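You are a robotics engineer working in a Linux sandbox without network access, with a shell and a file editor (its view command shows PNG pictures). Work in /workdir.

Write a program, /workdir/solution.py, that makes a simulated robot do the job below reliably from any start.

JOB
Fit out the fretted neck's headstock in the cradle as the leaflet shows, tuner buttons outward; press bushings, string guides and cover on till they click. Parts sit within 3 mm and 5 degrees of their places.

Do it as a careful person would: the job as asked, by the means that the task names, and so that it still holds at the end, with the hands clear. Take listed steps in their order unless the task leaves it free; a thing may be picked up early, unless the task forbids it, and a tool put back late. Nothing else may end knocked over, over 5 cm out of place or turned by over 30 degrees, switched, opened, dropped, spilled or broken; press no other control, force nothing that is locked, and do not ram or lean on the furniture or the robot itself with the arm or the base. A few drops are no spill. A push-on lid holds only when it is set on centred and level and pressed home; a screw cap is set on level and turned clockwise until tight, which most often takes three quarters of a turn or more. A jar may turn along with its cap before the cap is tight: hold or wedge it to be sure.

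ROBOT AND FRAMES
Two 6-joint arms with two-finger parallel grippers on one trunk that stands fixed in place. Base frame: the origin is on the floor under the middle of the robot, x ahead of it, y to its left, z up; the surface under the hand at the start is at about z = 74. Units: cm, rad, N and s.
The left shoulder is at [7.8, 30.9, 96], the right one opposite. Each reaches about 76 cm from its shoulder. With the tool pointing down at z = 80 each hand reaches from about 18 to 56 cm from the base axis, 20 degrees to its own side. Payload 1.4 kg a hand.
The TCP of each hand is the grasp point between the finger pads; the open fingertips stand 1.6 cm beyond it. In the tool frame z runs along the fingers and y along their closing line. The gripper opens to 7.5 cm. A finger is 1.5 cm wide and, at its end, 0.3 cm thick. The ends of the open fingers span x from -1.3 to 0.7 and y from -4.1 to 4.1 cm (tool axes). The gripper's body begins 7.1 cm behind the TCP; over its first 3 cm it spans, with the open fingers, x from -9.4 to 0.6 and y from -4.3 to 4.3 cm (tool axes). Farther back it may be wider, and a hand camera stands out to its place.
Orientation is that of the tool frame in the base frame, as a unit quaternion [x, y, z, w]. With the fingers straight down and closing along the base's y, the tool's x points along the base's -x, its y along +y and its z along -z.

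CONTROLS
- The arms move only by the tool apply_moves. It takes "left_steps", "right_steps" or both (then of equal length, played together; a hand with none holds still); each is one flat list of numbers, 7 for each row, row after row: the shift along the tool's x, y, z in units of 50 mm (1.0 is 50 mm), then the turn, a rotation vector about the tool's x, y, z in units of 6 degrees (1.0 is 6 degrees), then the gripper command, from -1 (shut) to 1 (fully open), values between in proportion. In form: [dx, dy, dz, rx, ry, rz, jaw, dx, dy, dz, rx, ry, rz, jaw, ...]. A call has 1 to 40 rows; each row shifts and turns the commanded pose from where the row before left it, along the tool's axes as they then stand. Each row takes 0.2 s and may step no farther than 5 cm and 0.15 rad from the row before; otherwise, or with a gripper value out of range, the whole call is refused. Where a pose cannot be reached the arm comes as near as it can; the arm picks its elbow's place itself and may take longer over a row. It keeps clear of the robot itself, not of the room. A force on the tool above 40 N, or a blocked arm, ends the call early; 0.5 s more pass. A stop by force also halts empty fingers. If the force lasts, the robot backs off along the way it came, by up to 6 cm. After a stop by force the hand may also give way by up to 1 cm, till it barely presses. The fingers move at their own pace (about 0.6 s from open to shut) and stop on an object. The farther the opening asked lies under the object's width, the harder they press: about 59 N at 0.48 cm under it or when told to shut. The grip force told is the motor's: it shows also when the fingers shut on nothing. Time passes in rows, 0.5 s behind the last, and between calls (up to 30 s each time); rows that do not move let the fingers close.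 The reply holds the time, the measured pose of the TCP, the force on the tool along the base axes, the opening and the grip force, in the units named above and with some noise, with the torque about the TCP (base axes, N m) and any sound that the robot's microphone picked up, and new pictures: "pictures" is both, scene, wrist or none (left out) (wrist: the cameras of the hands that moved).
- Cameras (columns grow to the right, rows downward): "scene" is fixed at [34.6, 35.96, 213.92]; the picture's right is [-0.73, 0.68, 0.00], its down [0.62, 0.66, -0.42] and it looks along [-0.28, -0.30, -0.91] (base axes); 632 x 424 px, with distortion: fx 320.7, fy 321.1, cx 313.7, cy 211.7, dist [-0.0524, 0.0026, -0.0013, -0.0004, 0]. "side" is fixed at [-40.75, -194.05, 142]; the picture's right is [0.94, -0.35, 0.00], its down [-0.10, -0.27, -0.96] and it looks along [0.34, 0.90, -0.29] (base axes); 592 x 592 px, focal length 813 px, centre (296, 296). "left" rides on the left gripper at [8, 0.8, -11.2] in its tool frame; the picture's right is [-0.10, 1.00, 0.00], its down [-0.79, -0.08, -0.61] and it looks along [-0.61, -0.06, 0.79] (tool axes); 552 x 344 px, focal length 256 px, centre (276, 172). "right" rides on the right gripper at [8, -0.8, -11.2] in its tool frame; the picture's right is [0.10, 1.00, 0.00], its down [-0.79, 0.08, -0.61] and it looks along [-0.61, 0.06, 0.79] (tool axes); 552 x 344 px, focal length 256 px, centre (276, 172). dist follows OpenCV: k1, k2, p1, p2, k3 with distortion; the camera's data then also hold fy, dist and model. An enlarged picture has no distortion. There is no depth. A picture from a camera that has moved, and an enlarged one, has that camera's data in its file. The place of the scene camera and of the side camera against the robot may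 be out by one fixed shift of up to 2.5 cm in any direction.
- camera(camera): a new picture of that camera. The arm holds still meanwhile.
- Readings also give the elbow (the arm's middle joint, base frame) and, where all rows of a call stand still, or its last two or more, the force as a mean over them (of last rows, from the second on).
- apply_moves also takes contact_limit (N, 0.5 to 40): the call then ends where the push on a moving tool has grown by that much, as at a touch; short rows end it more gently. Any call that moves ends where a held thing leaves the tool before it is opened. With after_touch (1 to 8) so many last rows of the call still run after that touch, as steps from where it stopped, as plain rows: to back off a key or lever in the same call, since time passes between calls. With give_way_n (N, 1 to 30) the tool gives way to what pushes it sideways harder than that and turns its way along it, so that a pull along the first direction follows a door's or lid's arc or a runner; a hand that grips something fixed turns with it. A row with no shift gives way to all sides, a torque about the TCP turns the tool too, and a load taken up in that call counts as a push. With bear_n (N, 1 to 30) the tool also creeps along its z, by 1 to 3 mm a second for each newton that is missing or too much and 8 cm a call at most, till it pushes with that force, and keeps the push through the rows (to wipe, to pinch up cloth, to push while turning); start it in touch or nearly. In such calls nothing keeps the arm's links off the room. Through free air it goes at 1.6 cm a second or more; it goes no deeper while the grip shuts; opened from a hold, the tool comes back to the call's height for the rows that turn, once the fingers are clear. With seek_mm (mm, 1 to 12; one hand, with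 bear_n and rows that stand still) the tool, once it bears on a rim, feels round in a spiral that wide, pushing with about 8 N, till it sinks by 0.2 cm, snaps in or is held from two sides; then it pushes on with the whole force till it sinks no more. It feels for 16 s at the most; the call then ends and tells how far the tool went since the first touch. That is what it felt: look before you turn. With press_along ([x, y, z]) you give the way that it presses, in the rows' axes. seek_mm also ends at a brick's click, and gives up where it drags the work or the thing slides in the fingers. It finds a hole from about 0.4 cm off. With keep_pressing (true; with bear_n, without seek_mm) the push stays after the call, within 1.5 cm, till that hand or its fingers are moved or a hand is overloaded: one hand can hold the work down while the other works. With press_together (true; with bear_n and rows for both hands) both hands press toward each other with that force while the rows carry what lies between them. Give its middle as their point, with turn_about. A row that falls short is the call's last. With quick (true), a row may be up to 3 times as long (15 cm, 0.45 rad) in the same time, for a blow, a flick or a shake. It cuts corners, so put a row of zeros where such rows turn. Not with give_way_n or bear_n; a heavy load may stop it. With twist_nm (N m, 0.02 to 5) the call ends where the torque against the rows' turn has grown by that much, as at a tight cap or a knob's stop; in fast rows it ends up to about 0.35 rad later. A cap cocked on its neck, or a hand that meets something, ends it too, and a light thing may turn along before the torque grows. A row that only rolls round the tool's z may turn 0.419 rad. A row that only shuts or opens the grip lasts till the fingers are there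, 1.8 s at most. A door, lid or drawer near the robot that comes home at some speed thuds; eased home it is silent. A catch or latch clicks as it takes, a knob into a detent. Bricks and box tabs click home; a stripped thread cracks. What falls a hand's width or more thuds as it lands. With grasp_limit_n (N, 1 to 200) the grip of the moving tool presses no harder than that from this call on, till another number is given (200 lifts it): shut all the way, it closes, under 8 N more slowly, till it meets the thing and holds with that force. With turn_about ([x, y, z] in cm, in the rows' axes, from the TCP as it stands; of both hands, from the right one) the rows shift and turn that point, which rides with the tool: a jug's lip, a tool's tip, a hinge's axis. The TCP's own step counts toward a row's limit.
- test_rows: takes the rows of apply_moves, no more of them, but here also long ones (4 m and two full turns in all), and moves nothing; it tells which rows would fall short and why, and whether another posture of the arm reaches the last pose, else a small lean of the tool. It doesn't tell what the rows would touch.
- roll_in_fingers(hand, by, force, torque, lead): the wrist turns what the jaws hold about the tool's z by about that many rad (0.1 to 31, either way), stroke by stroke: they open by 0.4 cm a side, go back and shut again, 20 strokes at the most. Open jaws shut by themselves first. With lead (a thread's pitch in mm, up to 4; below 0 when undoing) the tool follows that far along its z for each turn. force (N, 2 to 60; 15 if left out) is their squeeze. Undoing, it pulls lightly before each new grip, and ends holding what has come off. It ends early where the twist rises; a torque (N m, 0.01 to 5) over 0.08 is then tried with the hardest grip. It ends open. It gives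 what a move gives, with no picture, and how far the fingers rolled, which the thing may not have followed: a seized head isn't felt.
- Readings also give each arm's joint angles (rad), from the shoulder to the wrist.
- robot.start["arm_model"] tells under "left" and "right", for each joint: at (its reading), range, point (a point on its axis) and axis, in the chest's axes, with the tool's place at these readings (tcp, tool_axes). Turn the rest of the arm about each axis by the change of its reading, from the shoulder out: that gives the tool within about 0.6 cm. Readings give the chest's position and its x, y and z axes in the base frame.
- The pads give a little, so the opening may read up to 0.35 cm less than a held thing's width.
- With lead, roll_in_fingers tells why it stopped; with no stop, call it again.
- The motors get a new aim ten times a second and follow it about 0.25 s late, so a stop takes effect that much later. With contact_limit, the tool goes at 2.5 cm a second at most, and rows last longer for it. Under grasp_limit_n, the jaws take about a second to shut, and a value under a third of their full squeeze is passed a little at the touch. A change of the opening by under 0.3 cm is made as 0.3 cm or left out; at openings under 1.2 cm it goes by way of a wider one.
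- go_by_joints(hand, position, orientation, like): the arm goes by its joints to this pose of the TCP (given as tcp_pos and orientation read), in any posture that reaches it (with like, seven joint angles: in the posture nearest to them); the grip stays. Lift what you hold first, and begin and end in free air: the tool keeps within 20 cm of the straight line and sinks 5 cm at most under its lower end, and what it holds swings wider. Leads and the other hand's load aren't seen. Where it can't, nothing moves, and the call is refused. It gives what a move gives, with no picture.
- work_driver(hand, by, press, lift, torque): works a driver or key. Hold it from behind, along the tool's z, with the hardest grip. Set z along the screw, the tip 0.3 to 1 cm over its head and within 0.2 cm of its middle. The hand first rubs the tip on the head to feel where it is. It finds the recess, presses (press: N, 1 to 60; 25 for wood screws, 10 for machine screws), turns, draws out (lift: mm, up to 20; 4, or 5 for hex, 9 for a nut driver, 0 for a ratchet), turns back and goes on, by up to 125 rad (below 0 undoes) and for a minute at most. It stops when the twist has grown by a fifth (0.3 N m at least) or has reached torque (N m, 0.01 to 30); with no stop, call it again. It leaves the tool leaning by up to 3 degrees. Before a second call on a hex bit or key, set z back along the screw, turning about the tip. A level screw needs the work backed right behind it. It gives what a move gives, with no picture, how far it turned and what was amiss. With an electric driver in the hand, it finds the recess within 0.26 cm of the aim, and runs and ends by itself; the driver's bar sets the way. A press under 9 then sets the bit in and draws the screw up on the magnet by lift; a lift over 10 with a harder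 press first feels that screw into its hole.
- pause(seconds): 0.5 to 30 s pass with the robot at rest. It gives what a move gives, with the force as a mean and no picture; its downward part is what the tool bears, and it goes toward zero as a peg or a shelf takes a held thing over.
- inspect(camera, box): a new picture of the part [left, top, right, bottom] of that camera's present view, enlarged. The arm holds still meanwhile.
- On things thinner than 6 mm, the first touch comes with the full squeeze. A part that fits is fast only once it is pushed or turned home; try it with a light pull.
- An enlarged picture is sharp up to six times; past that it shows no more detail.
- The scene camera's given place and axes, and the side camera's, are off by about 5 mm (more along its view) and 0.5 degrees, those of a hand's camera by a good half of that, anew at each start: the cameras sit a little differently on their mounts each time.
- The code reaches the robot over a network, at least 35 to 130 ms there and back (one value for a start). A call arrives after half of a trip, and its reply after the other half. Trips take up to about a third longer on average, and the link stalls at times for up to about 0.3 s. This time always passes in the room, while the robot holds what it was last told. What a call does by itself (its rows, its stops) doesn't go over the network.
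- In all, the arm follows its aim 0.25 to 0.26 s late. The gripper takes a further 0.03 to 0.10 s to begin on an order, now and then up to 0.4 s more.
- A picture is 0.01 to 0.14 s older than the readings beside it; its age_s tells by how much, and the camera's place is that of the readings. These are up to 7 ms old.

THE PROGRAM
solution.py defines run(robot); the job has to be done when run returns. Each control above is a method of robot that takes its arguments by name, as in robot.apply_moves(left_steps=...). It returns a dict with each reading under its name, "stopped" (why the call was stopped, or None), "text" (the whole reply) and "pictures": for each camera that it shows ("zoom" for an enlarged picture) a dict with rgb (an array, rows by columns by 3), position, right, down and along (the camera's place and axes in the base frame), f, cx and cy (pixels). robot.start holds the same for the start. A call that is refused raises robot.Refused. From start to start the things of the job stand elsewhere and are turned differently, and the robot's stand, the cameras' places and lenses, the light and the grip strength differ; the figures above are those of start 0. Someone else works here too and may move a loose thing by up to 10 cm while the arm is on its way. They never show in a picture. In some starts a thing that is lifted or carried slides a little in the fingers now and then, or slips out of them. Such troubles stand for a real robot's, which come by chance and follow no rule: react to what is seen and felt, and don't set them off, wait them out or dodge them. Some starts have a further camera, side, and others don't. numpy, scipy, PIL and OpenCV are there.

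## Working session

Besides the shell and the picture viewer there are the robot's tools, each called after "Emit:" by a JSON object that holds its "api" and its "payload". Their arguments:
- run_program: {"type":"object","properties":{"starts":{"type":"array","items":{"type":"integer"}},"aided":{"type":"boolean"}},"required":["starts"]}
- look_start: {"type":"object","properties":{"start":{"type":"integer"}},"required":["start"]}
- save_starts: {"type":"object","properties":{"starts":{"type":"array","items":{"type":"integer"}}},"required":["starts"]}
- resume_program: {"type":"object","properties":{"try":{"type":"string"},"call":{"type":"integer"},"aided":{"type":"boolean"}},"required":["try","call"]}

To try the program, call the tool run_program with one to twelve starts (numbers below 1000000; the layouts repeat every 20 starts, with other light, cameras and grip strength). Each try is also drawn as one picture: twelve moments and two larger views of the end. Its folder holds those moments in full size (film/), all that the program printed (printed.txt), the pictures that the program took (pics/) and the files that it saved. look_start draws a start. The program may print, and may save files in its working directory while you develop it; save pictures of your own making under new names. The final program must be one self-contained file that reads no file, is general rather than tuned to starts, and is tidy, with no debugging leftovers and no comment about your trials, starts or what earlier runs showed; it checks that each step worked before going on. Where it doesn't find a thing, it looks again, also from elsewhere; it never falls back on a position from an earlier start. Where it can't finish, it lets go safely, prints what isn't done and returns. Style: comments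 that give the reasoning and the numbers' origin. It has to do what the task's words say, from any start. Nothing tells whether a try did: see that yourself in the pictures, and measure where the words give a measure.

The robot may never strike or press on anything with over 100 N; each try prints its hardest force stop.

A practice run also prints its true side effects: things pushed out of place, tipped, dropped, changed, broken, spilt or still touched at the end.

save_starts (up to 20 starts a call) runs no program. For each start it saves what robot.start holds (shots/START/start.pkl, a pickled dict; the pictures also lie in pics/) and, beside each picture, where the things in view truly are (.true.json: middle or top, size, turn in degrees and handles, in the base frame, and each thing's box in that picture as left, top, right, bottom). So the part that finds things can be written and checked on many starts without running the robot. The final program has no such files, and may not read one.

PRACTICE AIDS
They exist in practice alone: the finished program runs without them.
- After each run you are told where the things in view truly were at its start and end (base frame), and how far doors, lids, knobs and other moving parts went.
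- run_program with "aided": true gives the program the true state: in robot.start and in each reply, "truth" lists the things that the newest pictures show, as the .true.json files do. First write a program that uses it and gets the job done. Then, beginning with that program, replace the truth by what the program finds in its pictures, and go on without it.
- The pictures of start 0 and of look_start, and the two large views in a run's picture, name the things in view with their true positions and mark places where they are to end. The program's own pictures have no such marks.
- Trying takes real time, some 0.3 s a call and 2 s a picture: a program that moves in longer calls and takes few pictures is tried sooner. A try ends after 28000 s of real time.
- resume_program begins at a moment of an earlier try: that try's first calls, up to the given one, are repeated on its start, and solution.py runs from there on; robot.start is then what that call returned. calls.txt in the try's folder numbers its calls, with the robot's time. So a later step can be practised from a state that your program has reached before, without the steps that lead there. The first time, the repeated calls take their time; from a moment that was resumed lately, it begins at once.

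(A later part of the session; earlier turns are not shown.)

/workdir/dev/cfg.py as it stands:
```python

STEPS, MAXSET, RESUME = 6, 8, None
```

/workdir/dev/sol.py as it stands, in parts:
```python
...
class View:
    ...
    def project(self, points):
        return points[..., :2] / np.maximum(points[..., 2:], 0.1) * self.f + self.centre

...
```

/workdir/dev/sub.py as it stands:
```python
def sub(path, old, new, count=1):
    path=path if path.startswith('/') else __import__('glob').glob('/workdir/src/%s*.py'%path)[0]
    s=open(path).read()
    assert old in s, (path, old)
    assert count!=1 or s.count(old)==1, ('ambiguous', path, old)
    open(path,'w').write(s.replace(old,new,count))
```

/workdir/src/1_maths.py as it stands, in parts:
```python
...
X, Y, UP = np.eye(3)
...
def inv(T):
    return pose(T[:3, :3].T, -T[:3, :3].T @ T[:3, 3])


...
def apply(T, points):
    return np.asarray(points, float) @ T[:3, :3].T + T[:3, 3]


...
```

```bash
cd /workdir && cat src/9a_hands.py src/9b_job.py
```

```text
# --------------------------------------------------------------------------------- handling

def slip(part, shift, turn):
    """Covariance for a held part that has slid between the pads, which keep it from moving across them."""
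    hold = part.hold
    spin = scatter(np.eye(4), hold.point, np.r_[0, 0, 0, turn * hold.rounded])
    turn = turn * min(1, 5 / part.shape.radius)
    return scatter(part.T, hold.point, [shift, shift / 5, shift, turn / 3, turn, turn / 3]) + spin


def rise(part, T):
    """How far a part's top stands above the fingertips when the tool is at T."""
    return apply(part.pose, part.shape.corners)[:, 2].max() - apply(T, tip_corner(T))[2]


class Hands:
    """Takes parts up, sets them down, and fits and presses them under the eyes of both cameras."""

    def __init__(self, scene, survey, planner):
        self.scene, self.survey, self.planner = scene, survey, planner

    # --- taking and leaving

    def pick(self, way):
        scene, arm, part, hold = self.scene, way.arm, way.part, way.hold

        def target():
            yaws = closings(part.pose, hold)
            if not len(yaws):
                raise Setback(f'the {part.kind.name} lies otherwise than it seemed')
            return grasp(part.kind, part.pose, hold, yaws[np.cos(yaws - way.yaw).argmax()], way.pitch)
        arm.grip(way.opening)
        scene.travel(arm, raised(target(), rise(part, target()) + 3))
        self.survey.confirm(arm, part, closely=True)
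        arm.move(raised(target(), rise(part, target()) + 0.4), within=0.2)
        self.survey.confirm(arm, part)
        arm.move(target(), free=False)
        for _ in range(3):
            self.survey.confirm(arm, part)
            pads = apply(inv(target()) @ part.pose, [hold.point])
            miss = (apply(target(), pads) - apply(arm.tool, pads))[0]
            if abs(miss[2]) < 0.07 and norm(miss[:2]) < 0.13:
                break
            arm.creep(lambda: arm.correction(target(), pads), pads, 0.08)
        if part is scene.neck and part.pose[2, 3] < BENCH_Z + 0.3:
            scene.berth = part.pose
        arm.grip(0)
        if not (0.1 if hold.rough else hold.width - 0.55) < arm.width < hold.width + 0.35:
            arm.grip(way.opening)
            raise Setback(f'the fingers missed the {part.kind.name}', part.place)
        # The pads have centred the part and squared it up.
        T = inv(arm.tool) @ part.pose
        axis, onto = (T[:3, 2], [1, 0, 1]) if hold.axis is None else (T[:3, :3] @ hold.axis, [0, 1, 0])
        R = swing(axis, axis * onto) @ T[:3, :3]
        T = inv(canonical(part.kind, hold, inv(pose(R, apply(T, hold.point) * [1, 0, 1] - R @ hold.point))))
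        part.hold, arm.held = hold, part
        part.put(T, np.zeros((6, 6)), arm)
        part.loosen(slip(part, 0.15, 5 * DEG))
        arm.move(raised(arm.tool, 1.5), pace=0.5, free=False)
        if not hold.rough:
            self.check_held(arm)

    def check_held(self, arm, view=None):
        """Measures how the part sits in the fingers, allowing for it to have slid there."""
        scene, part = self.scene, arm.held
        if view is None and part is scene.neck:
            view = scene.watching(scene.other(arm), apply(part.pose, UP), 10)
        view = view or scene.picture(arm, part.place, part.shape.radius + 1)
        for shift, turn in ((0.015, 0.4 * DEG), (0.15, 5 * DEG), (0.4, 15 * DEG)):
            part.loosen(slip(part, shift, turn))
            if scene.measure(view, part) is not False:
                return
        raise Setback(f'the {part.kind.name} is not in the fingers as it was', part.place)

    def let_go(self, arm, base=None):
        """Opens the fingers just enough, and lifts them clear of the part."""
        part, arm.held = arm.held, None
        T = inv(base.pose) @ part.pose if base else part.pose
        part.put(T, doubt(T, np.zeros(3), 0.1, 0.15, *[4 * DEG / max(part.shape.radius, 2)] * 2), base)
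        arm.grip(arm.width + 0.8)
        arm.move(raised(arm.tool, rise(part, arm.tool) + 1.5), pace=0.7, free=False)

    def put_down(self, arm, P):
        """Sets the held part on the bench at P."""
        part = arm.held
        self.scene.travel(arm, raised(P, 2.0) @ inv(part.T), within=0.3)
        with contextlib.suppress(Setback):            # however it sits in the fingers, it has to be set down
            self.check_held(arm)
        arm.move(raised(P, 0.35) @ inv(part.T), pace=0.5, within=0.2)
        arm.push(arm.toward(raised(arm.tool, P[2, 3] - part.pose[2, 3] - 0.25)), 0.5, apply(part.T, part.kind.balance))
        P = pose(P[:3, :3], np.r_[part.pose[:2, 3], P[2, 3]])
        self.let_go(arm)
        part.put(P, doubt(P, part.kind.balance, 0.3, 0.04, 2 * DEG, 5 * DEG))

    # --- fitting

    def watch(self, worker, marks):
        """Brings the other hand's camera to where it sees these points from a new side."""
        scene, point = self.scene, marks.mean(0)
        arm = scene.other(worker)
        poses, costs = scene.viewpoints(arm, point, (25, 30, 36, 43), range(-25, 66, 10))
        poses, costs = np.concatenate([poses, [arm.tool]]), np.r_[0.5 * costs + 1, 0 if scene.in_sight(arm, point) else np.inf]
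        eyes = (poses @ arm.lens)[:, :3, 3]
        distance = norm(point - eyes, axis=1)
        rays = (point - eyes) / distance[:, None]
        parallax = np.arccos(abs(rays @ unit(point - worker.camera[:3, 3])))
        costs += 6 * np.maximum(60 * DEG - parallax, 0) + 3 * abs(np.arccos(-rays[:, 2]) - 55 * DEG) + 0.08 * distance
        screens = worker.fingers() + [(HAND_BODY, worker.tool), (ROOM, scene.cradle.T)]
        screens += [(t.shape, t.pose) for t in scene.parts if t is not worker.held and 1 < norm((t.place - point)[:2]) < 9]
        for mark in marks:
            hidden = np.zeros(len(eyes), bool)
            for shape, T in screens:
                local, eye = apply(inv(T), eyes), apply(inv(T), mark)
                for solid in shape.solids:
                    hidden |= solid.hides(local, eye, -0.05)
            costs += 6 * hidden / len(marks)
        scene.go_best([(arm, poses, costs)], make_way=False)

    def view_seat(self, arm, worker, seat, part):
        """A picture of a part and its seat, in which the base and the parts already on it have been measured."""
        scene = self.scene
        middle, radius = (apply(seat.pose, seat.travel * UP) + apply(part.pose, UP)) / 2, max(2.6, part.shape.radius + 0.5)
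        if part is scene.neck:
            middle, radius = (part.place, 12) if arm is worker else (middle, 6.5)
        view = scene.picture(arm, middle, radius)
        if scene.measure(view, seat.base) is False:
            arm.arrive(arm.q, jolt=1.0)
            scene.measure(view, seat.base)
        for other in scene.parts:
            if other is not part and other.holder and norm((other.place - middle)[:2]) < radius - 1:
                scene.measure(view, other)
        return view

    def observe(self, worker, seat):
        """Both cameras measure the held part against its seat."""
        scene, part = self.scene, worker.held
        part.loosen(slip(part, 0.04, 2 * DEG))
        for arm in (worker, scene.other(worker)):
            view = self.view_seat(arm, worker, seat, part)
            if arm is worker or part is scene.neck:
                self.check_held(worker, view)
            else:
                scene.measure(view, part)

    def aim(self, arm, target, marks, within, look):
        """Lines the tool up so that the shoulder alone, turning on, takes it to target().

        The joints stick and slip by millimetres; with one joint moving, that can't put the tool off sideways."""
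        def wanted():
            change = arm.correction(target(), marks())
            slope = -arm.motion(marks())[:, 2, 1].mean()
            change[1] -= np.clip(change[1], 0.1 / slope, 0.7 / slope)
            return change
        for attempt in range(5):
            look()
            if not arm.creep(wanted, marks(), within * (1 + 0.25 * attempt)):
                return

    def insert(self, arm, seat, goal):
        """Brings the held part into its seat and lets it go; goal is its pose on the seat's base."""
        scene, part = self.scene, arm.held
        marks = lambda: apply(part.T, seat.marks)
        above = lambda height: raised(seat.base.pose @ goal, height) @ inv(part.T)
        depth = lambda: seat.travel - seat.miss(part)[1]

        def push(change, force, wiggle):
            arm.push(change, force, marks().mean(0), wiggle)
            self.observe(arm, seat)
        scene.travel(arm, above(seat.travel + 1.3), within=0.4)
        self.watch(arm, apply(part.pose, ring(min(part.shape.radius, 3) / 2, 0.3, sides=8)))
        self.observe(arm, seat)
        clicks = arm.clicks
        for attempt in range(4):
            arm.move(above(seat.travel + 0.35), pace=0.5, within=0.2)
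            self.aim(arm, lambda: above(seat.travel - 0.03), marks, seat.within, lambda: self.observe(arm, seat))
            for wiggle in (0, 0.008, 0.016):
                if depth() < 0.15:
                    push(arm.correction(above(seat.travel - 0.3), marks()) * [0, 1, 0, 0, 0, 0], 2.0, wiggle)
            if depth() >= 0.15:
                break
            arm.move(raised(arm.tool, 0.7), pace=0.5, free=False)
        else:
            raise Setback(f'the {part.kind.name} did not go in')
        wiggle = 0.0
        while depth() < seat.entry - 0.06 and wiggle < (0.02 if depth() > seat.entry - 0.25 else 0.045):
            before = depth()
            push(arm.toward(above(max(seat.travel - before - 0.9, -0.1))), 4.0, min(wiggle, 0.024))
            wiggle += 0.008 * (depth() < before + 0.1)
        if depth() < seat.entry - 0.25:
            raise Setback(f'the {part.kind.name} stuck on its way in')
        seat.part, seat.clicked, seat.presses = part, arm.clicks > clicks, 0
        self.let_go(arm, seat.base)

    def press(self, seat, favourite):
        """Bears down on a part that stands in its seat, harder and harder, till it clicks.  Returns the arm."""
        scene, part = self.scene, seat.part
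        top = part.shape.corners[:, 2].max() * UP
        opening = 2 * POST_RADIUS + 0.25 if part.kind is BUSHING else 0.0          # astride the post
        arm, R = self.planner.pressing(part, apply(seat.pose, top), opening, favourite)
        corner, clicks = tip_corner(R), arm.clicks
        above = lambda height: pose(R, apply(part.pose, top) + height * UP - R @ corner)
        post = max(seat.travel - seat.miss(part)[1] - top[2], 0.0)
        arm.grip(opening)
        scene.travel(arm, above(post + 1.2), within=0.4)
        self.watch(arm, apply(part.pose, ring(0.6, top[2] - 0.3, sides=8)))

        def look():
            scene.measure(scene.picture(arm, apply(arm.tool, corner), 2.6), Fingers(arm))
            scene.measure(self.view_seat(arm, arm, seat, part), part)
        for eye in scene.arms:
            scene.measure(self.view_seat(eye, arm, seat, part), part)
        arm.move(above(post + 0.35), pace=0.5, within=0.2)
        self.aim(arm, lambda: above(post), lambda: [corner], 0.06, look)
        arm.push(arm.correction(above(post - 0.2), [corner]) * [0, 1, 0, 0, 0, 0], 1.0, corner)
        arm.push(arm.toward(raised(arm.tool, apply(part.pose, top)[2] - apply(arm.tool, corner)[2] - 0.3)), 2.0, corner)
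        with contextlib.suppress(Halt):               # at some 30 N the robot counts the arm as blocked
            for force in (8, 14, 19, 24, 28, 32):
                if arm.clicks == clicks:
                    arm.bear(force, corner)
        arm.relax()
        seat.clicked, seat.presses = arm.clicks > clicks, seat.presses + 1
        arm.move(raised(arm.tool, 3), pace=0.7, free=False)
        return arm


# ---------------------------------------------------------------------------------- the job

class Job:
    """The leaflet's steps, in its order."""

    MOVES, PATIENCE = 200, 12                         # a smooth job takes some 40 moves; setbacks in a row before giving up

    def __init__(self, robot):
        self.scene = Scene(robot)
        self.survey, self.planner = Survey(self.scene), Planner(self.scene)
        self.hands = Hands(self.scene, self.survey, self.planner)
        self.seats, self.worker = [], self.scene.arms[0]

    def prepare(self):
        scene, survey = self.scene, self.survey
        survey.find_fixtures()
        survey.calibrate()
        survey.search(lambda: False)
        cradle, neck = scene.cradle, scene.neck
        pocket, posts = PLATE_TOP - BOARD_TOP, POST_TOP - TUNER_HEIGHT
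        corners = oblong(span(0, TUNER_HALF), span(0, TUNER_HALF), 0)[:, :2]
        # A machine head's button points along its y, so that the far row is turned by half a turn.
        self.seats = [Seat(TUNER, cradle, at(x, y, BOARD_TOP, np.pi * (y < 0)), pocket, pocket, corners, 0.05) for x, y in POSTS]
        self.seats.append(Seat(NECK, cradle, at(0, 0, BOARD_TOP + TUNER_HEIGHT), posts, posts - 0.1, POSTS + [(SADDLE_FRONT, 0)], 0.07))
        self.seats += [Seat(BUSHING, neck, at(x, y, HEAD_TOP - SLEEVE_TOP), posts - HEAD_TOP + SLEEVE_TOP, 1.0, clicks=True)
                       for x, y in POSTS]
        self.seats += [Seat(GUIDE, neck, at(GUIDE_X, y, HEAD_TOP - PIN_TOP), PIN_TOP, 0.45, clicks=True) for y in span(0, GUIDE_Y)]
        self.seats.append(Seat(COVER, neck, at(RECESS_X, 0, HEAD_TOP - TAB_TOP), TAB_TOP, 0.3,
                               [(x, 0) for x in span(0, TAB_HALF_X)], clicks=True))
        slot = FRETBOARD_TOP - SLOT_FLOOR
        self.seats.append(Seat(NUT, neck, at(SLOT_X, 0, SLOT_FLOOR), slot, slot, [(0, y) for y in span(0, NUT_HALF_Y)]))

    def loose(self, kind):
        return [thing for thing in self.scene.things if thing.kind is kind and thing.holder is None]

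    def work(self):
        """Goes on with the first step that is not done, and looks each step over before the next."""
        step, trouble, setbacks = None, None, 0
        for _ in range(self.MOVES):
            left = [seat for seat in self.seats if not seat.done]
            kind = left[0].kind if left else None
            try:
                if trouble:
                    self.recover(getattr(trouble, 'place', None), kind)
                elif not self.seats:
                    self.prepare()
                elif step and step is not kind:
                    self.review(step)
                    step = None
                elif left:
                    step = kind
                    self.advance(kind, [seat for seat in left if seat.kind is kind])
                else:
                    return
                trouble = None
                if sum(not seat.done for seat in self.seats) < len(left):
                    setbacks = 0
            except (Setback, Halt, self.scene.robot.Refused) as setback:
                print('Setback:', setback)
                trouble, setbacks = setback, setbacks + 1
                if setbacks > self.PATIENCE:
                    return
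            self.planner.whim = float(setbacks)

    def advance(self, kind, seats):
        """One move: presses a part that waits for it, or brings a part to its seat or a step nearer."""
        hands, planner = self.hands, self.planner
        for seat in seats:
            if seat.part:
                self.worker = hands.press(seat, self.worker)
                return self.check(seat)
        if not self.survey.search(lambda: self.loose(kind)):
            raise Setback(f'no {kind.name} is to be seen')
        way = planner.plan(self.loose(kind), seats)
        arm = self.worker = way.arm
        hands.pick(way)
        seat, goal = way.goal
        if seat is None:
            return hands.put_down(arm, goal)
        goals, poses = planner.seat_goals(seats)
        seat, goal = goals[planner.placing(arm, poses)]
        hands.insert(arm, seat, goal)
        self.check(seat)

    def check(self, seat):
        """Looks with both cameras, from where they are, at a part that has just been left in its seat."""
        self.judge(seat, [self.hands.view_seat(arm, self.worker, seat, seat.part) for arm in self.scene.arms])
        if not seat.part:
            raise Setback(f'the {seat.kind.name} is not in its seat', seat.pose[:3, 3])

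    def judge(self, seat, views):
        """Decides whether a seat is done, holds a part that waits to be pressed, or is empty."""
        scene = self.scene
        part = seat.part or scene.add(seat.kind, seat.pose, np.zeros((6, 6)))
        seen = self.survey.sound(seat, part, views) > 1.3 * seat.kind.support
        sideways, height, tilt, _ = seat.miss(part)
        # A click proves a push fit.  If none was heard, a part that three hard pushes leave flush counts as home.
        seat.done = seat.clicked or seen and seat.holds(part) and (not seat.clicks or seat.presses >= 3)
        waits = seen and seat.clicks and seat.presses < 4 and sideways < 0.25 and height < seat.travel - 0.1 and tilt < 15 * DEG
        seat.part = part if seat.done or waits else None
        if seat.part is None:
            if seen:
                part.put(part.pose, doubt(part.pose, np.zeros(3), 0.3, 0.1, *[4 * DEG / max(part.shape.radius, 2)] * 2))
            else:
                scene.lose(part)

    def review(self, kind):
        """Looks afresh, from two sides, at the seats of one kind that no click has proved."""
        scene = self.scene
        seats = [seat for seat in self.seats if seat.kind is kind and not seat.clicked and (seat.part or kind is not NECK)]
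        if not seats:
            return
        views, middle = [], apply(seats[0].base.pose, np.mean([seat.T[:3, 3] for seat in seats], 0) + UP)
        sights = [(middle, 7.5, 40, -50), (middle, 7.5, 40, 50)]
        if kind is NECK:
            sights[0] = apply(scene.neck.pose, [SADDLE_FRONT - 2, 0, 1.5]), 7.5, 50, 0
        for point, radius, slope, heading in sights:
            views.append(scene.look_at(point, radius, scene.free_arms, 28, slope * DEG, heading * DEG))
            scene.measure(views[-1], seats[0].base)
        for seat in seats:
            # A loose part that lies over a seat would pass for one that is in it.
            if seat.part or all(norm((part.pose - seat.pose)[:2, 3]) > 1 for part in self.loose(kind)):
                self.judge(seat, views)

    def free_hands(self):
        """Lifts the hands off the work and sets down what they hold.  Returns the place of a part that fell, if any."""
        scene, place = self.scene, None
        for arm in scene.arms:
            arm.relax()
            if arm.held and arm.width < 0.1:
                place = arm.held.place
                scene.lose(arm.held)
                arm.held = None
            if arm.tool[2, 3] < BENCH_Z + 9:
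                arm.move(raised(arm.tool, 3), pace=0.5, free=False)
            if arm.held:
                stops = self.planner.stopovers(arm.held).reshape(-1, 4, 4)
                self.hands.put_down(arm, stops[self.planner.placing(arm, stops)])
        return place

    def recover(self, place, kind):
        """Frees the hands and brings what is known up to date: the large things, the seats, the place where something was amiss."""
        scene, places = self.scene, [place, self.free_hands()]
        if not self.seats:
            return
        for thing in self.loose(NECK) + self.loose(BLOCK):
            self.survey.follow_up(thing)
        for step in {kind, TUNER if kind is NECK and scene.neck.pose[2, 3] < BENCH_Z + 1 else kind}:
            self.review(step)
        for place in places:
            if place is not None:
                self.survey.scan(scene.look_at(np.r_[place[:2], BENCH_Z + 1], 12, scene.arms, 34, 20 * DEG))

    def leave(self):
        """Lets go of everything, swings both arms away, and says what is not done."""
        failures = Setback, Halt, self.scene.robot.Refused
        with contextlib.suppress(*failures):
            self.free_hands()
        for arm in self.scene.arms:
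            with contextlib.suppress(*failures):
                self.scene.park(arm)
        left = collections.Counter(seat.kind.name for seat in self.seats if not seat.done)
        if not self.seats:
            print('Not done: the cradle and the neck were not found.')
        elif left:
            print('Not done:', ', '.join(f'{count} x {name}' for name, count in left.items()))
        else:
            print('All parts are fitted.')


def run(robot):
    job = Job(robot)
    job.work()
    job.leave()
```

```bash
cd /workdir && cat dev/sub.py mk.sh build.sh && cat > /tmp/e6.py <<'EOF'
from sub import sub
sub('3', '''        X = apply(T, points)
        slope = np.zeros((len(X), 2, 3))
        slope[:, 0, 0] = slope[:, 1, 1] = self.f / X[:, 2]
        slope[:, :, 2] = -self.f * X[:, :2] / X[:, 2:] ** 2
        slope = slope @ T[:3, :3]
        return self.project(X), np''', '''        seen = apply(T, points)
        slope = np.zeros((len(seen), 2, 3))
        slope[:, 0, 0] = slope[:, 1, 1] = self.f / seen[:, 2]
        slope[:, :, 2] = -self.f * seen[:, :2] / seen[:, 2:] ** 2
        slope = slope @ T[:3, :3]
        return self.project(seen), np''')
sub('5', '''        X = apply(inv(arm.camera), point)
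        half = size / 2 * np.clip(2 * radius * f / max(X[2], 1) / size[1], 1 / 6, 1)
        middle = np.clip(X[:2] / max(X[2], 1) * f + centre, half, size - half)''', '''        seen = apply(inv(arm.camera), point)
        half = size / 2 * np.clip(2 * radius * f / max(seen[2], 1) / size[1], 1 / 6, 1)
        middle = np.clip(seen[:2] / max(seen[2], 1) * f + centre, half, size - half)''')
sub('5', '''            X = apply(back @ T, shape.middle)
            beside = abs(view.project(X) - view.size / 2) - view.size / 2
            if X[2] < 2 * shape.radius or beside.max() < 2 * shape.radius * view.f / X[2]:''', '''            middle = apply(back @ T, shape.middle)
            beside = abs(view.project(middle) - view.size / 2) - view.size / 2
            if middle[2] < 2 * shape.radius or beside.max() < 2 * shape.radius * view.f / middle[2]:''')
EOF
cd dev && PYTHONPATH=. python3 /tmp/e6.py && cd .. && grep -n "\bX\b\|\bY\b" src/*.py | head -20; ./mk.sh 6 8; nproc; cat dev/mock.py
```

```text
def sub(path, old, new, count=1):
    path=path if path.startswith('/') else __import__('glob').glob('/workdir/src/%s*.py'%path)[0]
    s=open(path).read()
    assert old in s, (path, old)
    assert count!=1 or s.count(old)==1, ('ambiguous', path, old)
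    open(path,'w').write(s.replace(old,new,count))
#!/bin/bash
# mk.sh STEPS MAXSETBACKS [checkpoint]: development build
cd /workdir; R=None; [ -n "$3" ] && R="'/workdir/$3'"
echo -e "\nSTEPS, MAXSET, RESUME = $1, $2, $R" > dev/cfg.py
./build.sh dev/cfg.py dev/hooks.py dev/hooks2.py dev/t_job.py
#!/bin/bash
# build.sh [extra files]: concatenates src/*.py (+ extras) into solution.py
cd /workdir && cat src/[0-9]*.py "$@" > solution.py && python3 dev/lint.py solution.py && python3 -c "import solution" && cp solution.py dev/sol.py && echo built
src/1_maths.py:22:X, Y, UP = np.eye(3)
src/5_scene.py:74:             holds=[Hold(2.9 * UP, None, 0.6, 0.7), Hold(0.65 * UP, X, 2.0, 0.35, cost=1.0)])
src/5_scene.py:81:             holds=[Hold(0.92 * UP, Y, 1.9, 0.33), Hold(0.92 * UP, X, 3.4, 0.22, cost=0.5, rounded=UP),
src/5_scene.py:84:           holds=[Hold(0.85 * UP, X, 0.6, 0.25), Hold(0.85 * UP, Y, 4.3, 0.25, cost=1.0), Hold(0.57 * UP, UP, 1.15, 0.2, cost=0.5)])
src/5_scene.py:89:            holds=[Hold((-26.3, 0, 2), rot(-15 * DEG * X) @ Y, 4.8, 0.95, rounded=X),
src/5_scene.py:90:                   Hold((-26.3, 0, 2), Y, 4.75, 1.35, cost=4.5, rounded=X)])
built
2
"""Flow test: perfect arms, no pictures."""
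import sys; sys.path.insert(0,'/workdir'); sys.path.insert(0,'/workdir/dev')
from data import *
import sol, traceback
np.set_printoptions(precision=3, suppress=True, linewidth=170)
class Refused(Exception): pass
class FakeRobot:
    Refused=Refused
    def __init__(s,st): s.start=st; s.state={k:v for k,v in st.items() if k.startswith(('left_','right_'))}; s.rows=0
    def test_rows(s,**k): DEV['calls']+=1; return dict(text='ok')
    def apply_moves(s,pictures=None,**k):
        DEV['calls']+=1
        for arm in s.scene.arms:
            rows=k.get(arm.side+'_steps')
            if rows is None: continue
            rows=np.reshape(rows,(-1,7)); s.rows+=len(rows)+2.5
            assert len(rows)<=40 and norm(rows[:,:3],axis=1).max()<=1 and norm(rows[:,3:6],axis=1).max()*6*DEG<=0.15 and abs(rows[:,6]).max()<=1
            T=arm.command; q=np.array(s.state[arm.side+'_joint angles'])[arm.kin.MOVING]; aim=arm.aim
            for r in rows:
                T=T@twist(np.r_[r[:3]*5,r[3:6]*6*DEG]); aim=arm.kin.refine(T,aim)
                a=aim-arm.bias(aim)
                q=np.clip(q,a-arm.FRICTION,a+arm.FRICTION)
            if s.block: q=s.block(arm,q)
            T=arm.kin.forward(q); full=np.zeros(7); full[arm.kin.MOVING]=q
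            w=(rows[-1,6]+1)*3.75
            if w<0.05 and s.width: w=s.width
            s.state.update({arm.side+'_joint angles':full,arm.side+'_tcp_pos':T[:3,3],arm.side+'_orientation':Rotation.from_matrix(T[:3,:3]).as_quat(),arm.side+'_width':w})
        return dict(s.state,stopped=None,text='heard: snap' if s.block else '')
    block=None; width=0
def picture(self,arm,point,radius):
    DEV['pics']+=1; DEV['calls']+=1
    v=View(dict(rgb=np.zeros((344,552,3)),f=256,cx=276,cy=172)); v.arm=arm
    X=apply(inv(arm.camera),point); u=v.project(X)
    if not v.inside(u): log('!!! point out of view',arm.side,u)
    return v
Scene.picture=picture
Scene.measure=lambda s,v,t: True
Scene.accept=None
def sound(s,seat,part,views):
    if not seat.part: return 0
    part.put(raised(seat.T,0.12*(seat.clicks and not seat.clicked)),np.eye(6)*1e-4,seat.base); return 0.7
Survey.sound=sound
Survey.follow_up=lambda *a:None
Survey.scan=lambda s,v: None
sol.Evidence=type('E',(),dict(__init__=lambda *a:None,identify=lambda *a:None))
_pick=Hands.pick
def pick(self,way):
    R.width=way.hold.width-0.2
    try: return _pick(self,way)
    finally: pass
Hands.pick=pick
_lg=Hands.let_go
def let_go(self,arm,base=None):
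    R.width=0; return _lg(self,arm,base)
Hands.let_go=let_go
_bear=Arm.bear
def bear(self,*a):
    q0=self.q; R.block=lambda arm,q:q0
    _bear(self,*a); R.block=None
Arm.bear=bear
def setup(s):
    global R
    st=pickle.load(open('/workdir/shots/%d/start.pkl'%s,'rb')); R=FakeRobot(st); DEV['robot']=R
    J=Job(R); S=R.scene=J.scene
    for t in pickle.load(open('/workdir/runs/014_start%d/label.pkl'%s,'rb'))['truth']:
        k=KN[t['name']]; T=tpose(t)
        if T is None:
            rest=min(k.rests,key=lambda r:abs(np.arccos(r[2,2])/DEG-t['tilt'])); T=at(*t['centre'][:2],74.0 if t['centre'][2]<75.3 else 75.32,t['yaw']*DEG)@rest
        th=Thing(S.belief,k,T,np.eye(6)*1e-4)
        if k is CRADLE: S.cradle=th
        elif k is NECK: S.neck=th
        elif k is BLOCK: S.block=th
        else: S.parts.append(th)
    J.survey.find_fixtures=J.survey.calibrate=lambda:None
    _s=J.survey.search
    J.survey.search=lambda done,points=None: bool(done())
    return J
if __name__=='__main__':
    for s in map(int,sys.argv[1:]):
        DEV.update(calls=0,pics=0,t0=time.process_time())
        J=setup(s); J.work(); J.leave()
        log('END',s,'robot time %.0f'%(R.rows*0.2))
```

```bash
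cd /workdir && cat dev/hooks.py dev/hooks2.py dev/t_job.py dev/why.py; (for n in 0 2 4 6; do timeout 120 python3 dev/mock.py $n > /tmp/m$n.txt 2>&1; done) & (for n in 1 3 5; do timeout 120 python3 dev/mock.py $n > /tmp/m$n.txt 2>&1; done); wait; for n in 0 1 2 3 4 5 6; do echo == $n; grep -E "PLAN neck|STOPOVER|SETBACK|END|Error|Not done|!!!" /tmp/m$n.txt | cut -c1-190 | head -16; done
```

```text
# ======================================================================= development hooks
import os, pickle, time, io, sys
SHARED = {k: v for k, v in list(globals().items()) if isinstance(v, (Shape, Kind))}
SHARED.update({k + '.shape': v.shape for k, v in list(SHARED.items()) if isinstance(v, Kind)})
DEV = dict(calls=0, pics=0, truth={}, t0=time.process_time(), view=None, img=None, robot=None)


class _P(pickle.Pickler):
    def persistent_id(self, o):
        if isinstance(o, (Shape, Kind)):
            for k, v in SHARED.items():
                if v is o:
                    return k
        if type(o).__name__ in ('Recorder', 'FakeRobot'):
            return 'robot'
        if isinstance(o, type) and o.__module__ == __name__:
            return 'class:' + o.__name__
        if isinstance(o, View):
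            return 'none'


class _U(pickle.Unpickler):
    def persistent_load(self, k):
        if k == 'none':
            return None
        if k.startswith('class:'):
            return globals()[k[6:]]
        return DEV['robot'] if k == 'robot' else SHARED[k]


def dump(o, name):
    with open(name, 'wb') as f:
        _P(f).dump(o)


def load(name):
    with open(name, 'rb') as f:
        return _U(f).load()


def log(*a):
    print('[c%d p%d cpu%.0f]' % (DEV['calls'], DEV['pics'], time.process_time() - DEV['t0']), *a, flush=True, file=DEV.get('file') or sys.stdout)


class Recorder:
    def __init__(self, robot):
        self._r, self.start, self.Refused = robot, robot.start, robot.Refused
        DEV['robot'] = self
        os.makedirs('snap', exist_ok=True)
        os.makedirs('ov', exist_ok=True)
        self._f = open('replies.pkl', 'wb')
        DEV['file'] = open('log.txt', 'w')
        np.set_printoptions(precision=3, suppress=True, linewidth=170)

    def __getattr__(self, name):
        def call(**kw):
            r = getattr(self._r, name)(**kw)
            DEV['calls'] += 1
            DEV['reply'] = r
            pickle.dump((DEV['calls'], name, kw, {k: v for k, v in r.items() if k != 'pictures'}), self._f)
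            self._f.flush()
            if r.get('stopped'):
                log('STOPPED', r['stopped'])
            if name != 'test_rows':
                odd = [l for l in r['text'].split('\n') if not l.startswith(('left_', 'right_', 'chest', 'time_s')) and 'joints allow' not in l and 'of its own' not in l and l.strip()]
                if odd:
                    log('TEXT', ' / '.join(odd)[:300])
            return r
        return call


def draw(img, view, shape, T, screens=(), colour=(255, 0, 255), step=3.0):
    P, N = view.edges(shape, T, screens, step)
    k = img.shape[1] / view.size[0]
    for u in (view.project(apply(T, P)) + 0.5) * k - 0.5:
        cv2.circle(img, tuple(int(round(c * 16)) for c in u), 8, colour, -1, cv2.LINE_AA, 4)


def canvas(view, k=2):
    return cv2.resize(np.clip(view.rgb, 0, 255).astype(np.uint8), None, fx=k, fy=k, interpolation=cv2.INTER_CUBIC)


def flush_overlay():
    if DEV['img'] is not None and os.path.isdir('ov'):
        cv2.imwrite('ov/%03d.jpg' % DEV['pics'], DEV['img'][..., ::-1], [1, 88])
    DEV['img'] = None


_picture, _accept = Scene.picture, Scene.accept


def picture_hook(self, arm, *a, **k):
    flush_overlay()
    view = _picture(self, arm, *a, **k)
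    DEV['pics'] += 1
    r = DEV.get('reply', {})
    if 'pictures' in r and os.path.isdir('snap'):
        pic = list(r['pictures'].values())[0]
        dump(dict(scene=self, arm=arm, picture=pic, truth=r.get('truth'), call=DEV['calls']), 'snap/%03d.pkl' % DEV['pics'])
    DEV['view'], DEV['img'], DEV['line'] = view, canvas(view), 0
    return view


def note(view, text):
    if view is DEV['view'] and DEV['img'] is not None:
        DEV['line'] += 1
        cv2.putText(DEV['img'], text, (4, 18 * DEV['line']), 0, 0.55, (255, 255, 0), 1, cv2.LINE_AA)


def accept_hook(self, view, thing, fit):
    if view is DEV['view'] and DEV['img'] is not None:
        draw(DEV['img'], view, fit.shape, fit.T, fit.screens, step=5)
        name = thing.kind.name if hasattr(thing, 'kind') else 'fingers'
        note(view, '%s s%.2f n%d z%.1f' % (name, fit.support, fit.count, fit.surprise))
    return _accept(self, view, thing, fit)


Scene.picture, Scene.accept = picture_hook, accept_hook


_take_in, _identify = Survey.take_in, Evidence.identify


def identify_hook(self, point, *a):
    r = _identify(self, point, *a)
    DEV['found'] = r
    return r


def take_in_hook(self, view, point):
    part = _take_in(self, view, point)
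    r = DEV['found']
    text = 'nothing' if not r else '%s w%.1f s%.2f tilt%.0f lev%d shown%.2f' % (r[1].name, r[0], r[3].support, np.arccos((view.arm.camera @ r[3].T)[2, 2]) / DEG, r[4], self.scene.shown(view, r[1].shape, r[2], part))
    log('take_in', point.round(1), 'TAKEN' if part else 'refused', text)
    note(view, text)
    if r and not part and DEV['img'] is not None:
        draw(DEV['img'], view, r[3].shape, r[3].T, r[3].screens, (255, 0, 0), 5)
    return part


Survey.take_in, Evidence.identify = take_in_hook, identify_hook


def report(S):
    for t in S.things:
        log(t.kind.name, t.pose[:3, 3], 'yaw %.1f tilt %.1f' % (bearing(t.pose[:, 0]) / DEG, np.arccos(min(t.pose[2, 2], 1)) / DEG), 'sd', np.sqrt(np.diag(S.belief.P)[t.slot]) * [1, 1, 1, 57, 57, 57])
    for a in S.arms:
        log(a.side, 'zero', a.errors[a.ZERO] / DEG, 'mount', a.errors[a.MOUNT] * [1, 1, 1, 57, 57, 57])


# ======================================================================= handling hooks
def wrap(cls, name, before=None, after=None):
    inner = getattr(cls, name)

    def outer(self, *a, **k):
        if before:
            before(self, *a, **k)
        r = inner(self, *a, **k)
        if after:
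            after(r, self, *a, **k)
        return r
    setattr(cls, name, outer)


def tool_text(T):
    return '%s lean%.0f' % (T[:3, 3].round(2), np.arccos(-T[2, 2]) / DEG)


def miss_text(seat, part):
    T = inv(seat.pose) @ part.pose
    s, h, t, u = seat.miss(part)
    A = adjoint(inv(part.pose)) @ (part.sensitivity() - seat.base.sensitivity())
    sd = np.sqrt(np.diag(A @ part.belief.P @ A.T))
    return 'xy %s h %.3f tilt %.1f turn %.1f sd %s' % ((seat.pose[:3, :3] @ T[:3, 3])[:2].round(3), h, t / DEG, u / DEG, (sd * [1, 1, 1, 57, 57, 57]).round(3))


def truth_near(point, name=None):
    t = DEV.get('reply', {}).get('truth')
    t = t['things'] if isinstance(t, dict) else (t or [])
    t = [x for x in t if name is None or name in x['name']]
    if not t:
        return ''
    x = min(t, key=lambda x: norm(np.array(x['centre']) - point))
    return 'TRUTH %s %s yaw %s tilt %s' % (x['name'], x['centre'], x.get('yaw'), x.get('tilt'))


wrap(Planner, 'plan', after=lambda w, s, *a: log('PLAN', w.part.kind.name, w.part.place.round(1), w.arm.side, 'cost %.1f hold %d yaw %.0f pitch %.0f open %.1f' % (
    w.cost, w.part.kind.holds.index(w.hold) if w.hold in w.part.kind.holds else -1, w.yaw / DEG, w.pitch / DEG, w.opening), 'seat' if w.goal[0] else 'STOPOVER', w.goal[1][:3, 3].round(1)))
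wrap(Survey, 'confirm', after=lambda r, s, arm, part, closely=False: log('  confirm', part.place.round(2), 'in tool', apply(inv(arm.tool), part.place).round(2), truth_near(part.place)))
wrap(Arm, 'grip', after=lambda r, s, o, **k: log('  grip', s.side, '%.2f -> %.2f' % (o, s.width)))
wrap(Hands, 'check_held', after=lambda r, s, arm, view=None: view is None and log('  held', apply(arm.held.T, arm.held.hold.point).round(2), 'tilt %.1f' % (angle(arm.held.pose[:3, 2], UP) / DEG)))
wrap(Hands, 'observe', after=lambda r, s, w, seat: log('  observe', miss_text(seat, w.held), truth_near(w.held.place)))
wrap(Survey, 'sound', after=lambda r, s, seat, part, views: log('  sound', seat.kind.name, seat.T[:2, 3].round(1), '%.2f' % r, miss_text(seat, part), truth_near(part.place)))
wrap(Job, 'review', before=lambda s, kind: log('REVIEW', kind and kind.name), after=lambda r, s, kind: log('  seats', ''.join('D' if x.done else 'w' if x.part else '-' for x in s.seats)))
wrap(Survey, 'follow_up', after=lambda r, s, t: log('  follow_up', t.kind.name, t.pose[:3, 3].round(2)))
wrap(Halt, '__init__', before=lambda s, *a: log('HALT', *a))
_measure = Scene.measure


def measure_hook(self, view, thing):
    r = _measure(self, view, thing)
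    if r is False:
        f = self.fit(view, thing)
        note(view, 'FAILED %s s%.2f n%d z%.1f' % (thing.kind.name, f.support, f.count, f.surprise))
        if view is DEV['view'] and DEV['img'] is not None:
            draw(DEV['img'], view, f.shape, f.T, f.screens, (255, 0, 0), 5)
        if thing.holder:
            log('      failed', thing.kind.name, view.arm.side, 's%.2f n%d z%.1f' % (f.support, f.count, f.surprise))
    return r


Scene.measure = measure_hook
wrap(Hands, 'watch', after=lambda r, s, w, marks: log('  watch from', s.scene.other(w).camera[:3, 3].round(1), 'worker eye', w.camera[:3, 3].round(1), tool_text(w.tool)))
wrap(Hands, 'let_go', before=lambda s, arm, base=None: log('  let go'))
wrap(Hands, 'press', before=lambda s, seat, f: log('PRESS', seat.kind.name), after=lambda r, s, seat, f: log('  pressed', r.side, seat.clicked))
wrap(Hands, 'insert', before=lambda s, arm, seat, goal: log('INSERT', seat.kind.name, seat.T[:3, 3].round(1)))
wrap(Job, 'check', after=lambda r, s, seat: log('CHECK', seat.kind.name, 'done' if seat.done else 'not yet'))
wrap(Job, 'recover', before=lambda s, place, kind: log('RECOVER', place))
wrap(Setback, '__init__', before=lambda s, *a: log('SETBACK', *a))


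def q_before(s, *a, **k):
    DEV['q'], DEV['tool'], DEV['c0'] = s.q.copy(), s.tool.copy(), DEV['calls']


def moved(s):
    return 'got %s tcp %s in %d' % (((s.q - DEV['q']) * 1000).round(1), (s.tool[:3, 3] - DEV['tool'][:3, 3]).round(3), DEV['calls'] - DEV['c0'])


def creep_before(s, wanted, *a):
    q_before(s)
    DEV['want'] = wanted()


wrap(Arm, 'creep', creep_before, lambda r, s, wanted, *a: r and log('    creep', (DEV['want'] * 1000).round(1), moved(s), 'left', (wanted() * 1000).round(1)))
wrap(Arm, 'push', q_before, lambda r, s, change, force, point, wiggle=0: log('    push', force, wiggle, (change * 1000).round(1), moved(s)))
wrap(Arm, 'bear', q_before, lambda r, s, force, point: log('    bear', force, moved(s), 'F', s.reply[s.side + '_contact_force'], 'clicks', s.clicks))
wrap(Arm, 'move', q_before, lambda r, s, T, *a, **k: log('    move', s.side, tool_text(T), 'miss', (s.tool[:3, 3] - T[:3, 3]).round(2), 'in', DEV['calls'] - DEV['c0']))


def checkpoint(job, *a):
    flush_overlay()
    if os.path.isdir('snap'):
        os.makedirs('ck', exist_ok=True)
        dump(job, 'ck/%04d.pkl' % DEV['calls'])
        log('CHECKPOINT', DEV['calls'], 'time', DEV.get('reply', {}).get('time_s'))


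wrap(Job, 'advance', before=checkpoint)


def run(robot):
    import traceback
    robot = Recorder(robot)
    job = None
    try:
        if RESUME:
            job = load(RESUME)
            DEV['calls'] = int(RESUME[-8:-4])
        else:
            job = Job(robot)
        job.work()
        checkpoint(job)
        job.leave()
    except StopIteration:
        print('stopped by limit', collections.Counter(s.kind.name for s in job.seats if not s.done))
    except Exception:
        print(traceback.format_exc()[-1500:])
    flush_overlay()
    print(DEV['calls'], DEV['pics'])


def _limit(*a, **k):
    DEV['setbacks'] = DEV.get('setbacks', 0) + 1
    if DEV['setbacks'] > MAXSET:
        raise StopIteration


wrap(Job, 'recover', before=_limit)
wrap(Job, 'prepare', after=lambda r, job: report(job.scene))
from data import *
def parts_room(S,arm,T,width):
    out={}
    centres,radii=arm.balls(T); bodies=[('f-',*arm.fingers(T,width)[0]),('f+',*arm.fingers(T,width)[1]),('body',HAND_BODY,T)]+([('held',arm.held.shape,T@arm.held.T)] if arm.held else [])
    out['apart']=S.apart(arm,T)
    for i,(low,high) in enumerate(TRUNK):
        near=centres[[10,12]]; out['trunk%d'%i]=(norm(near-np.clip(near,low,high),axis=1)-TRUNK_GAPS).min()+0.7
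    local=apply(inv(S.cradle.T),centres[:7])
    for i,solid in enumerate(ROOM.solids):
        d=solid.distance(local)-radii[:7]+1.2; out['room%d-ball%d'%(i,d.argmin())]=d.min()
    for n,sh,P in bodies:
        out[n+'-room']=gap(sh,P,ROOM,S.cradle.T,3)+0.7
        out[n+'-bench']=apply(P,sh.corners)[:,2].min()-BENCH_Z+0.15
        for t in S.things:
            if t.holder is not arm: k=n+'-'+t.kind.name; out[k]=min(out.get(k,9),gap(sh,P,t.shape,t.pose,3))
    return ' '.join('%s %.2f'%kv for kv in sorted(out.items(),key=lambda kv:kv[1])[:3])
def why(S,arm,goal):
    start=arm.tool
    print('start',start[:3,3],parts_room(S,arm,start,arm.width),'strain',arm.strain(start,0.01)); print('goal',goal[:3,3],parts_room(S,arm,goal,arm.width),'strain',arm.strain(goal,0.01))
    ends=[(P[:2,3],min(0.5,S.room(arm,P,arm.width))-0.1) for P in (start,goal)]
    need=lambda P:min(1.2,*(room+0.5*norm(P[:2,3]-end) for end,room in ends))
    top=max(start[2,3],goal[2,3])
    ways=[[]]+[[raised(P,top+h-P[2,3]) for P in (start,goal)] for h in (0,1.5,3.5,7,13)]+[[raised(start,h),raised(goal,h)] for h in (4,8)]
    ways+=[[raised(start,a),S.ready(arm),raised(goal,b)] for a,b in ((8,8),(8,0),(0,8),(3,3),(0,0))]
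    for k,stops in enumerate(ways):
        stops=[start,*stops,goal]; poses=[P for a,b in zip(stops,stops[1:]) if abs(a-b).max()>0.01 for P in arm.straight(a,b)]
        for P in poses:
            if not np.isfinite(arm.strain(P,margin=0.01)): print(k,'strain',P[:3,3],arm.kin.solve((inv(arm.stand)@P)[None])); break
            if S.room(arm,P,arm.width)<need(P): print(k,'need %.2f'%need(P),P[:3,3],parts_room(S,arm,P,arm.width)); break
        else: print(k,'ok')
== 0
[c237 p90 cpu5] PLAN neck [ 34.  -38.1  75.4] right cost 6.1 hold 1 yaw -268 pitch -30 open 5.8 seat [0. 0. 3.]
[c664 p259 cpu16] PLAN string guide [ 24.  -15.7  74.6] right cost 7.3 hold 0 yaw 45 pitch -15 open 2.2 STOPOVER [ 27.6 -16.7  74.2]
[c753 p288 cpu19] PLAN string guide [50.2 10.1 74.6] left cost 3.3 hold -1 yaw -90 pitch 5 open 2.1 STOPOVER [28.4  7.9 74.2]
[c948 p356 cpu22] END 0 robot time 1069
== 1
[c169 p70 cpu4] PLAN machine head [65.6 36.1 74.8] left cost 8.7 hold 0 yaw 0 pitch 35 open 1.6 STOPOVER [38.2 11.2 74. ]
[c228 p91 cpu5] PLAN neck [ 44.5 -27.   75.4] right cost 6.3 hold 0 yaw -269 pitch 5 open 5.8 seat [0. 0. 3.]
[c653 p260 cpu14] PLAN string guide [38.4 21.2 74.6] left cost 7.7 hold 0 yaw -21 pitch 15 open 2.2 STOPOVER [37.6 15.8 74.2]
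[c732 p289 cpu16] PLAN string guide [35.8  3.8 74.6] right cost 7.7 hold 0 yaw 30 pitch 15 open 2.2 STOPOVER [39.3 -6.8 74.2]
[c934 p358 cpu19] END 1 robot time 1015
== 2
[c227 p86 cpu5] PLAN neck [ 39.  -34.3  75.4] right cost 6.4 hold 0 yaw -89 pitch 5 open 5.8 seat [0. 0. 3.]
[c588 p231 cpu14] PLAN bushing [53.3 27.  74.7] left cost 1.8 hold -1 yaw 90 pitch 0 open 2.6 STOPOVER [43.5 10.6 74.4]
[c610 p235 cpu15] PLAN bushing [44.2 10.3 74.7] left cost 6.4 hold 0 yaw -25 pitch 5 open 2.5 STOPOVER [37.8 -1.  74.4]
[c694 p264 cpu18] PLAN string guide [35.2 21.7 74.6] left cost 9.1 hold 0 yaw -33 pitch 15 open 2.2 STOPOVER [43.6  9.3 74.2]
[c781 p293 cpu20] PLAN string guide [60.7 30.7 74.6] left cost 9.7 hold 0 yaw -62 pitch 30 open 2.2 STOPOVER [39.1 -2.4 74.2]
[c932 p344 cpu24] PLAN nut [50.5 31.7 74.6] left cost 7.1 hold 0 yaw -64 pitch 0 open 1.6 STOPOVER [38.2 14.8 74. ]
[c1007 p367 cpu25] END 2 robot time 1166
== 3
[c184 p70 cpu4] PLAN machine head [39.2 17.4 74.8] left cost 5.1 hold 0 yaw 30 pitch 0 open 1.6 STOPOVER [32.9  8.  74. ]
[c245 p91 cpu6] PLAN neck [ 37.  -36.5  75.4] right cost 6.3 hold 0 yaw 270 pitch 5 open 5.8 seat [0. 0. 3.]
[c668 p260 cpu15] PLAN string guide [50.8 24.9 74.6] left cost 7.6 hold 0 yaw -33 pitch 15 open 2.2 STOPOVER [34.1 -1.4 74.2]
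[c753 p289 cpu18] PLAN string guide [42.9  5.1 74.6] left cost 9.0 hold 0 yaw 65 pitch -15 open 2.2 STOPOVER [32.1 13.9 74.2]
[c840 p318 cpu19] PLAN cover [60.4 12.2 76.1] left cost 7.6 hold 1 yaw -45 pitch 35 open 4.4 STOPOVER [33.2 -8.2 74. ]
[c932 p345 cpu22] PLAN nut [55.  14.4 75.9] left cost 8.3 hold 0 yaw 96 pitch -10 open 1.6 STOPOVER [33.2  6.8 74. ]
[c1016 p369 cpu24] END 3 robot time 1212
== 4
[c203 p86 cpu5] PLAN neck [ 43.  -32.9  75.4] right cost 6.4 hold 0 yaw -269 pitch 5 open 5.8 seat [0. 0. 3.]
[c558 p231 cpu13] PLAN bushing [50.7 16.3 74.7] left cost 3.4 hold -1 yaw 18 pitch 20 open 2.5 STOPOVER [37.4 14.7 74.4]
[c637 p259 cpu16] PLAN string guide [54.5 30.2 74.6] left cost 9.8 hold 0 yaw -10 pitch 10 open 2.2 STOPOVER [37.3 -7.  74.2]
[c724 p288 cpu18] PLAN string guide [62.1 14.  74.6] left cost 17.0 hold 0 yaw -19 pitch 25 open 1.7 STOPOVER [37.3 -7.  74.2]
[c815 p317 cpu20] SETBACK no cover is to be seen
[c824 p319 cpu20] SETBACK no cover is to be seen
[c832 p321 cpu20] SETBACK no cover is to be seen
[c840 p323 cpu20] SETBACK no cover is to be seen
[c848 p325 cpu21] SETBACK no cover is to be seen
[c856 p327 cpu21] SETBACK no cover is to be seen
[c864 p329 cpu21] SETBACK no cover is to be seen
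[c872 p331 cpu21] SETBACK no cover is to be seen
[c880 p333 cpu21] SETBACK no cover is to be seen
== 5
[c233 p94 cpu7] PLAN neck [ 25.8 -33.1  75.4] right cost 5.6 hold 1 yaw -269 pitch -25 open 5.8 seat [0. 0. 3.]
[c664 p263 cpu20] PLAN string guide [29.3 16.7 74.6] left cost 7.4 hold 0 yaw 36 pitch -15 open 2.2 STOPOVER [23.  11.4 74.2]
[c746 p292 cpu23] PLAN string guide [45.  14.3 74.6] left cost 10.3 hold 0 yaw -20 pitch 15 open 1.7 STOPOVER [29.8 15.8 74.2]
[c942 p361 cpu28] END 5 robot time 1075
== 6
[c239 p90 cpu6] PLAN neck [ 32.1 -42.8  75.4] right cost 6.2 hold 1 yaw -265 pitch -30 open 5.8 seat [0. 0. 3.]
[c675 p259 cpu20] PLAN string guide [38.7 22.9 74.6] left cost 7.4 hold 0 yaw 8 pitch 15 open 2.2 STOPOVER [28.8 -1.7 74.2]
[c760 p288 cpu22] PLAN string guide [50.2 22.8 74.6] left cost 7.4 hold 0 yaw 13 pitch 15 open 2.2 STOPOVER [28.8 -1.7 74.2]
[c959 p357 cpu27] END 6 robot time 1107
```

```bash
cd /workdir && ./mk.sh 6 10 && df -h /workdir | tail -1 && du -sh runs && cat dev/lg.sh
```

```text
built
/dev/vda        252G  5.0G   77G   7% /
3.5G	runs
#!/bin/bash
# lg.sh folder from-pattern [lines]
awk -v p="$2" '$0 ~ p {f=1} f' /workdir/runs/$1/log.txt | grep -v "TEXT taken\|TEXT stops so far: [0-9]*$" | sed 's/ sd \[[^]]*\]//; s/TRUTH.*//; s/ cpu[0-9]*//; s/  */ /g' | cut -c1-170 | head -${3:-100}
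```

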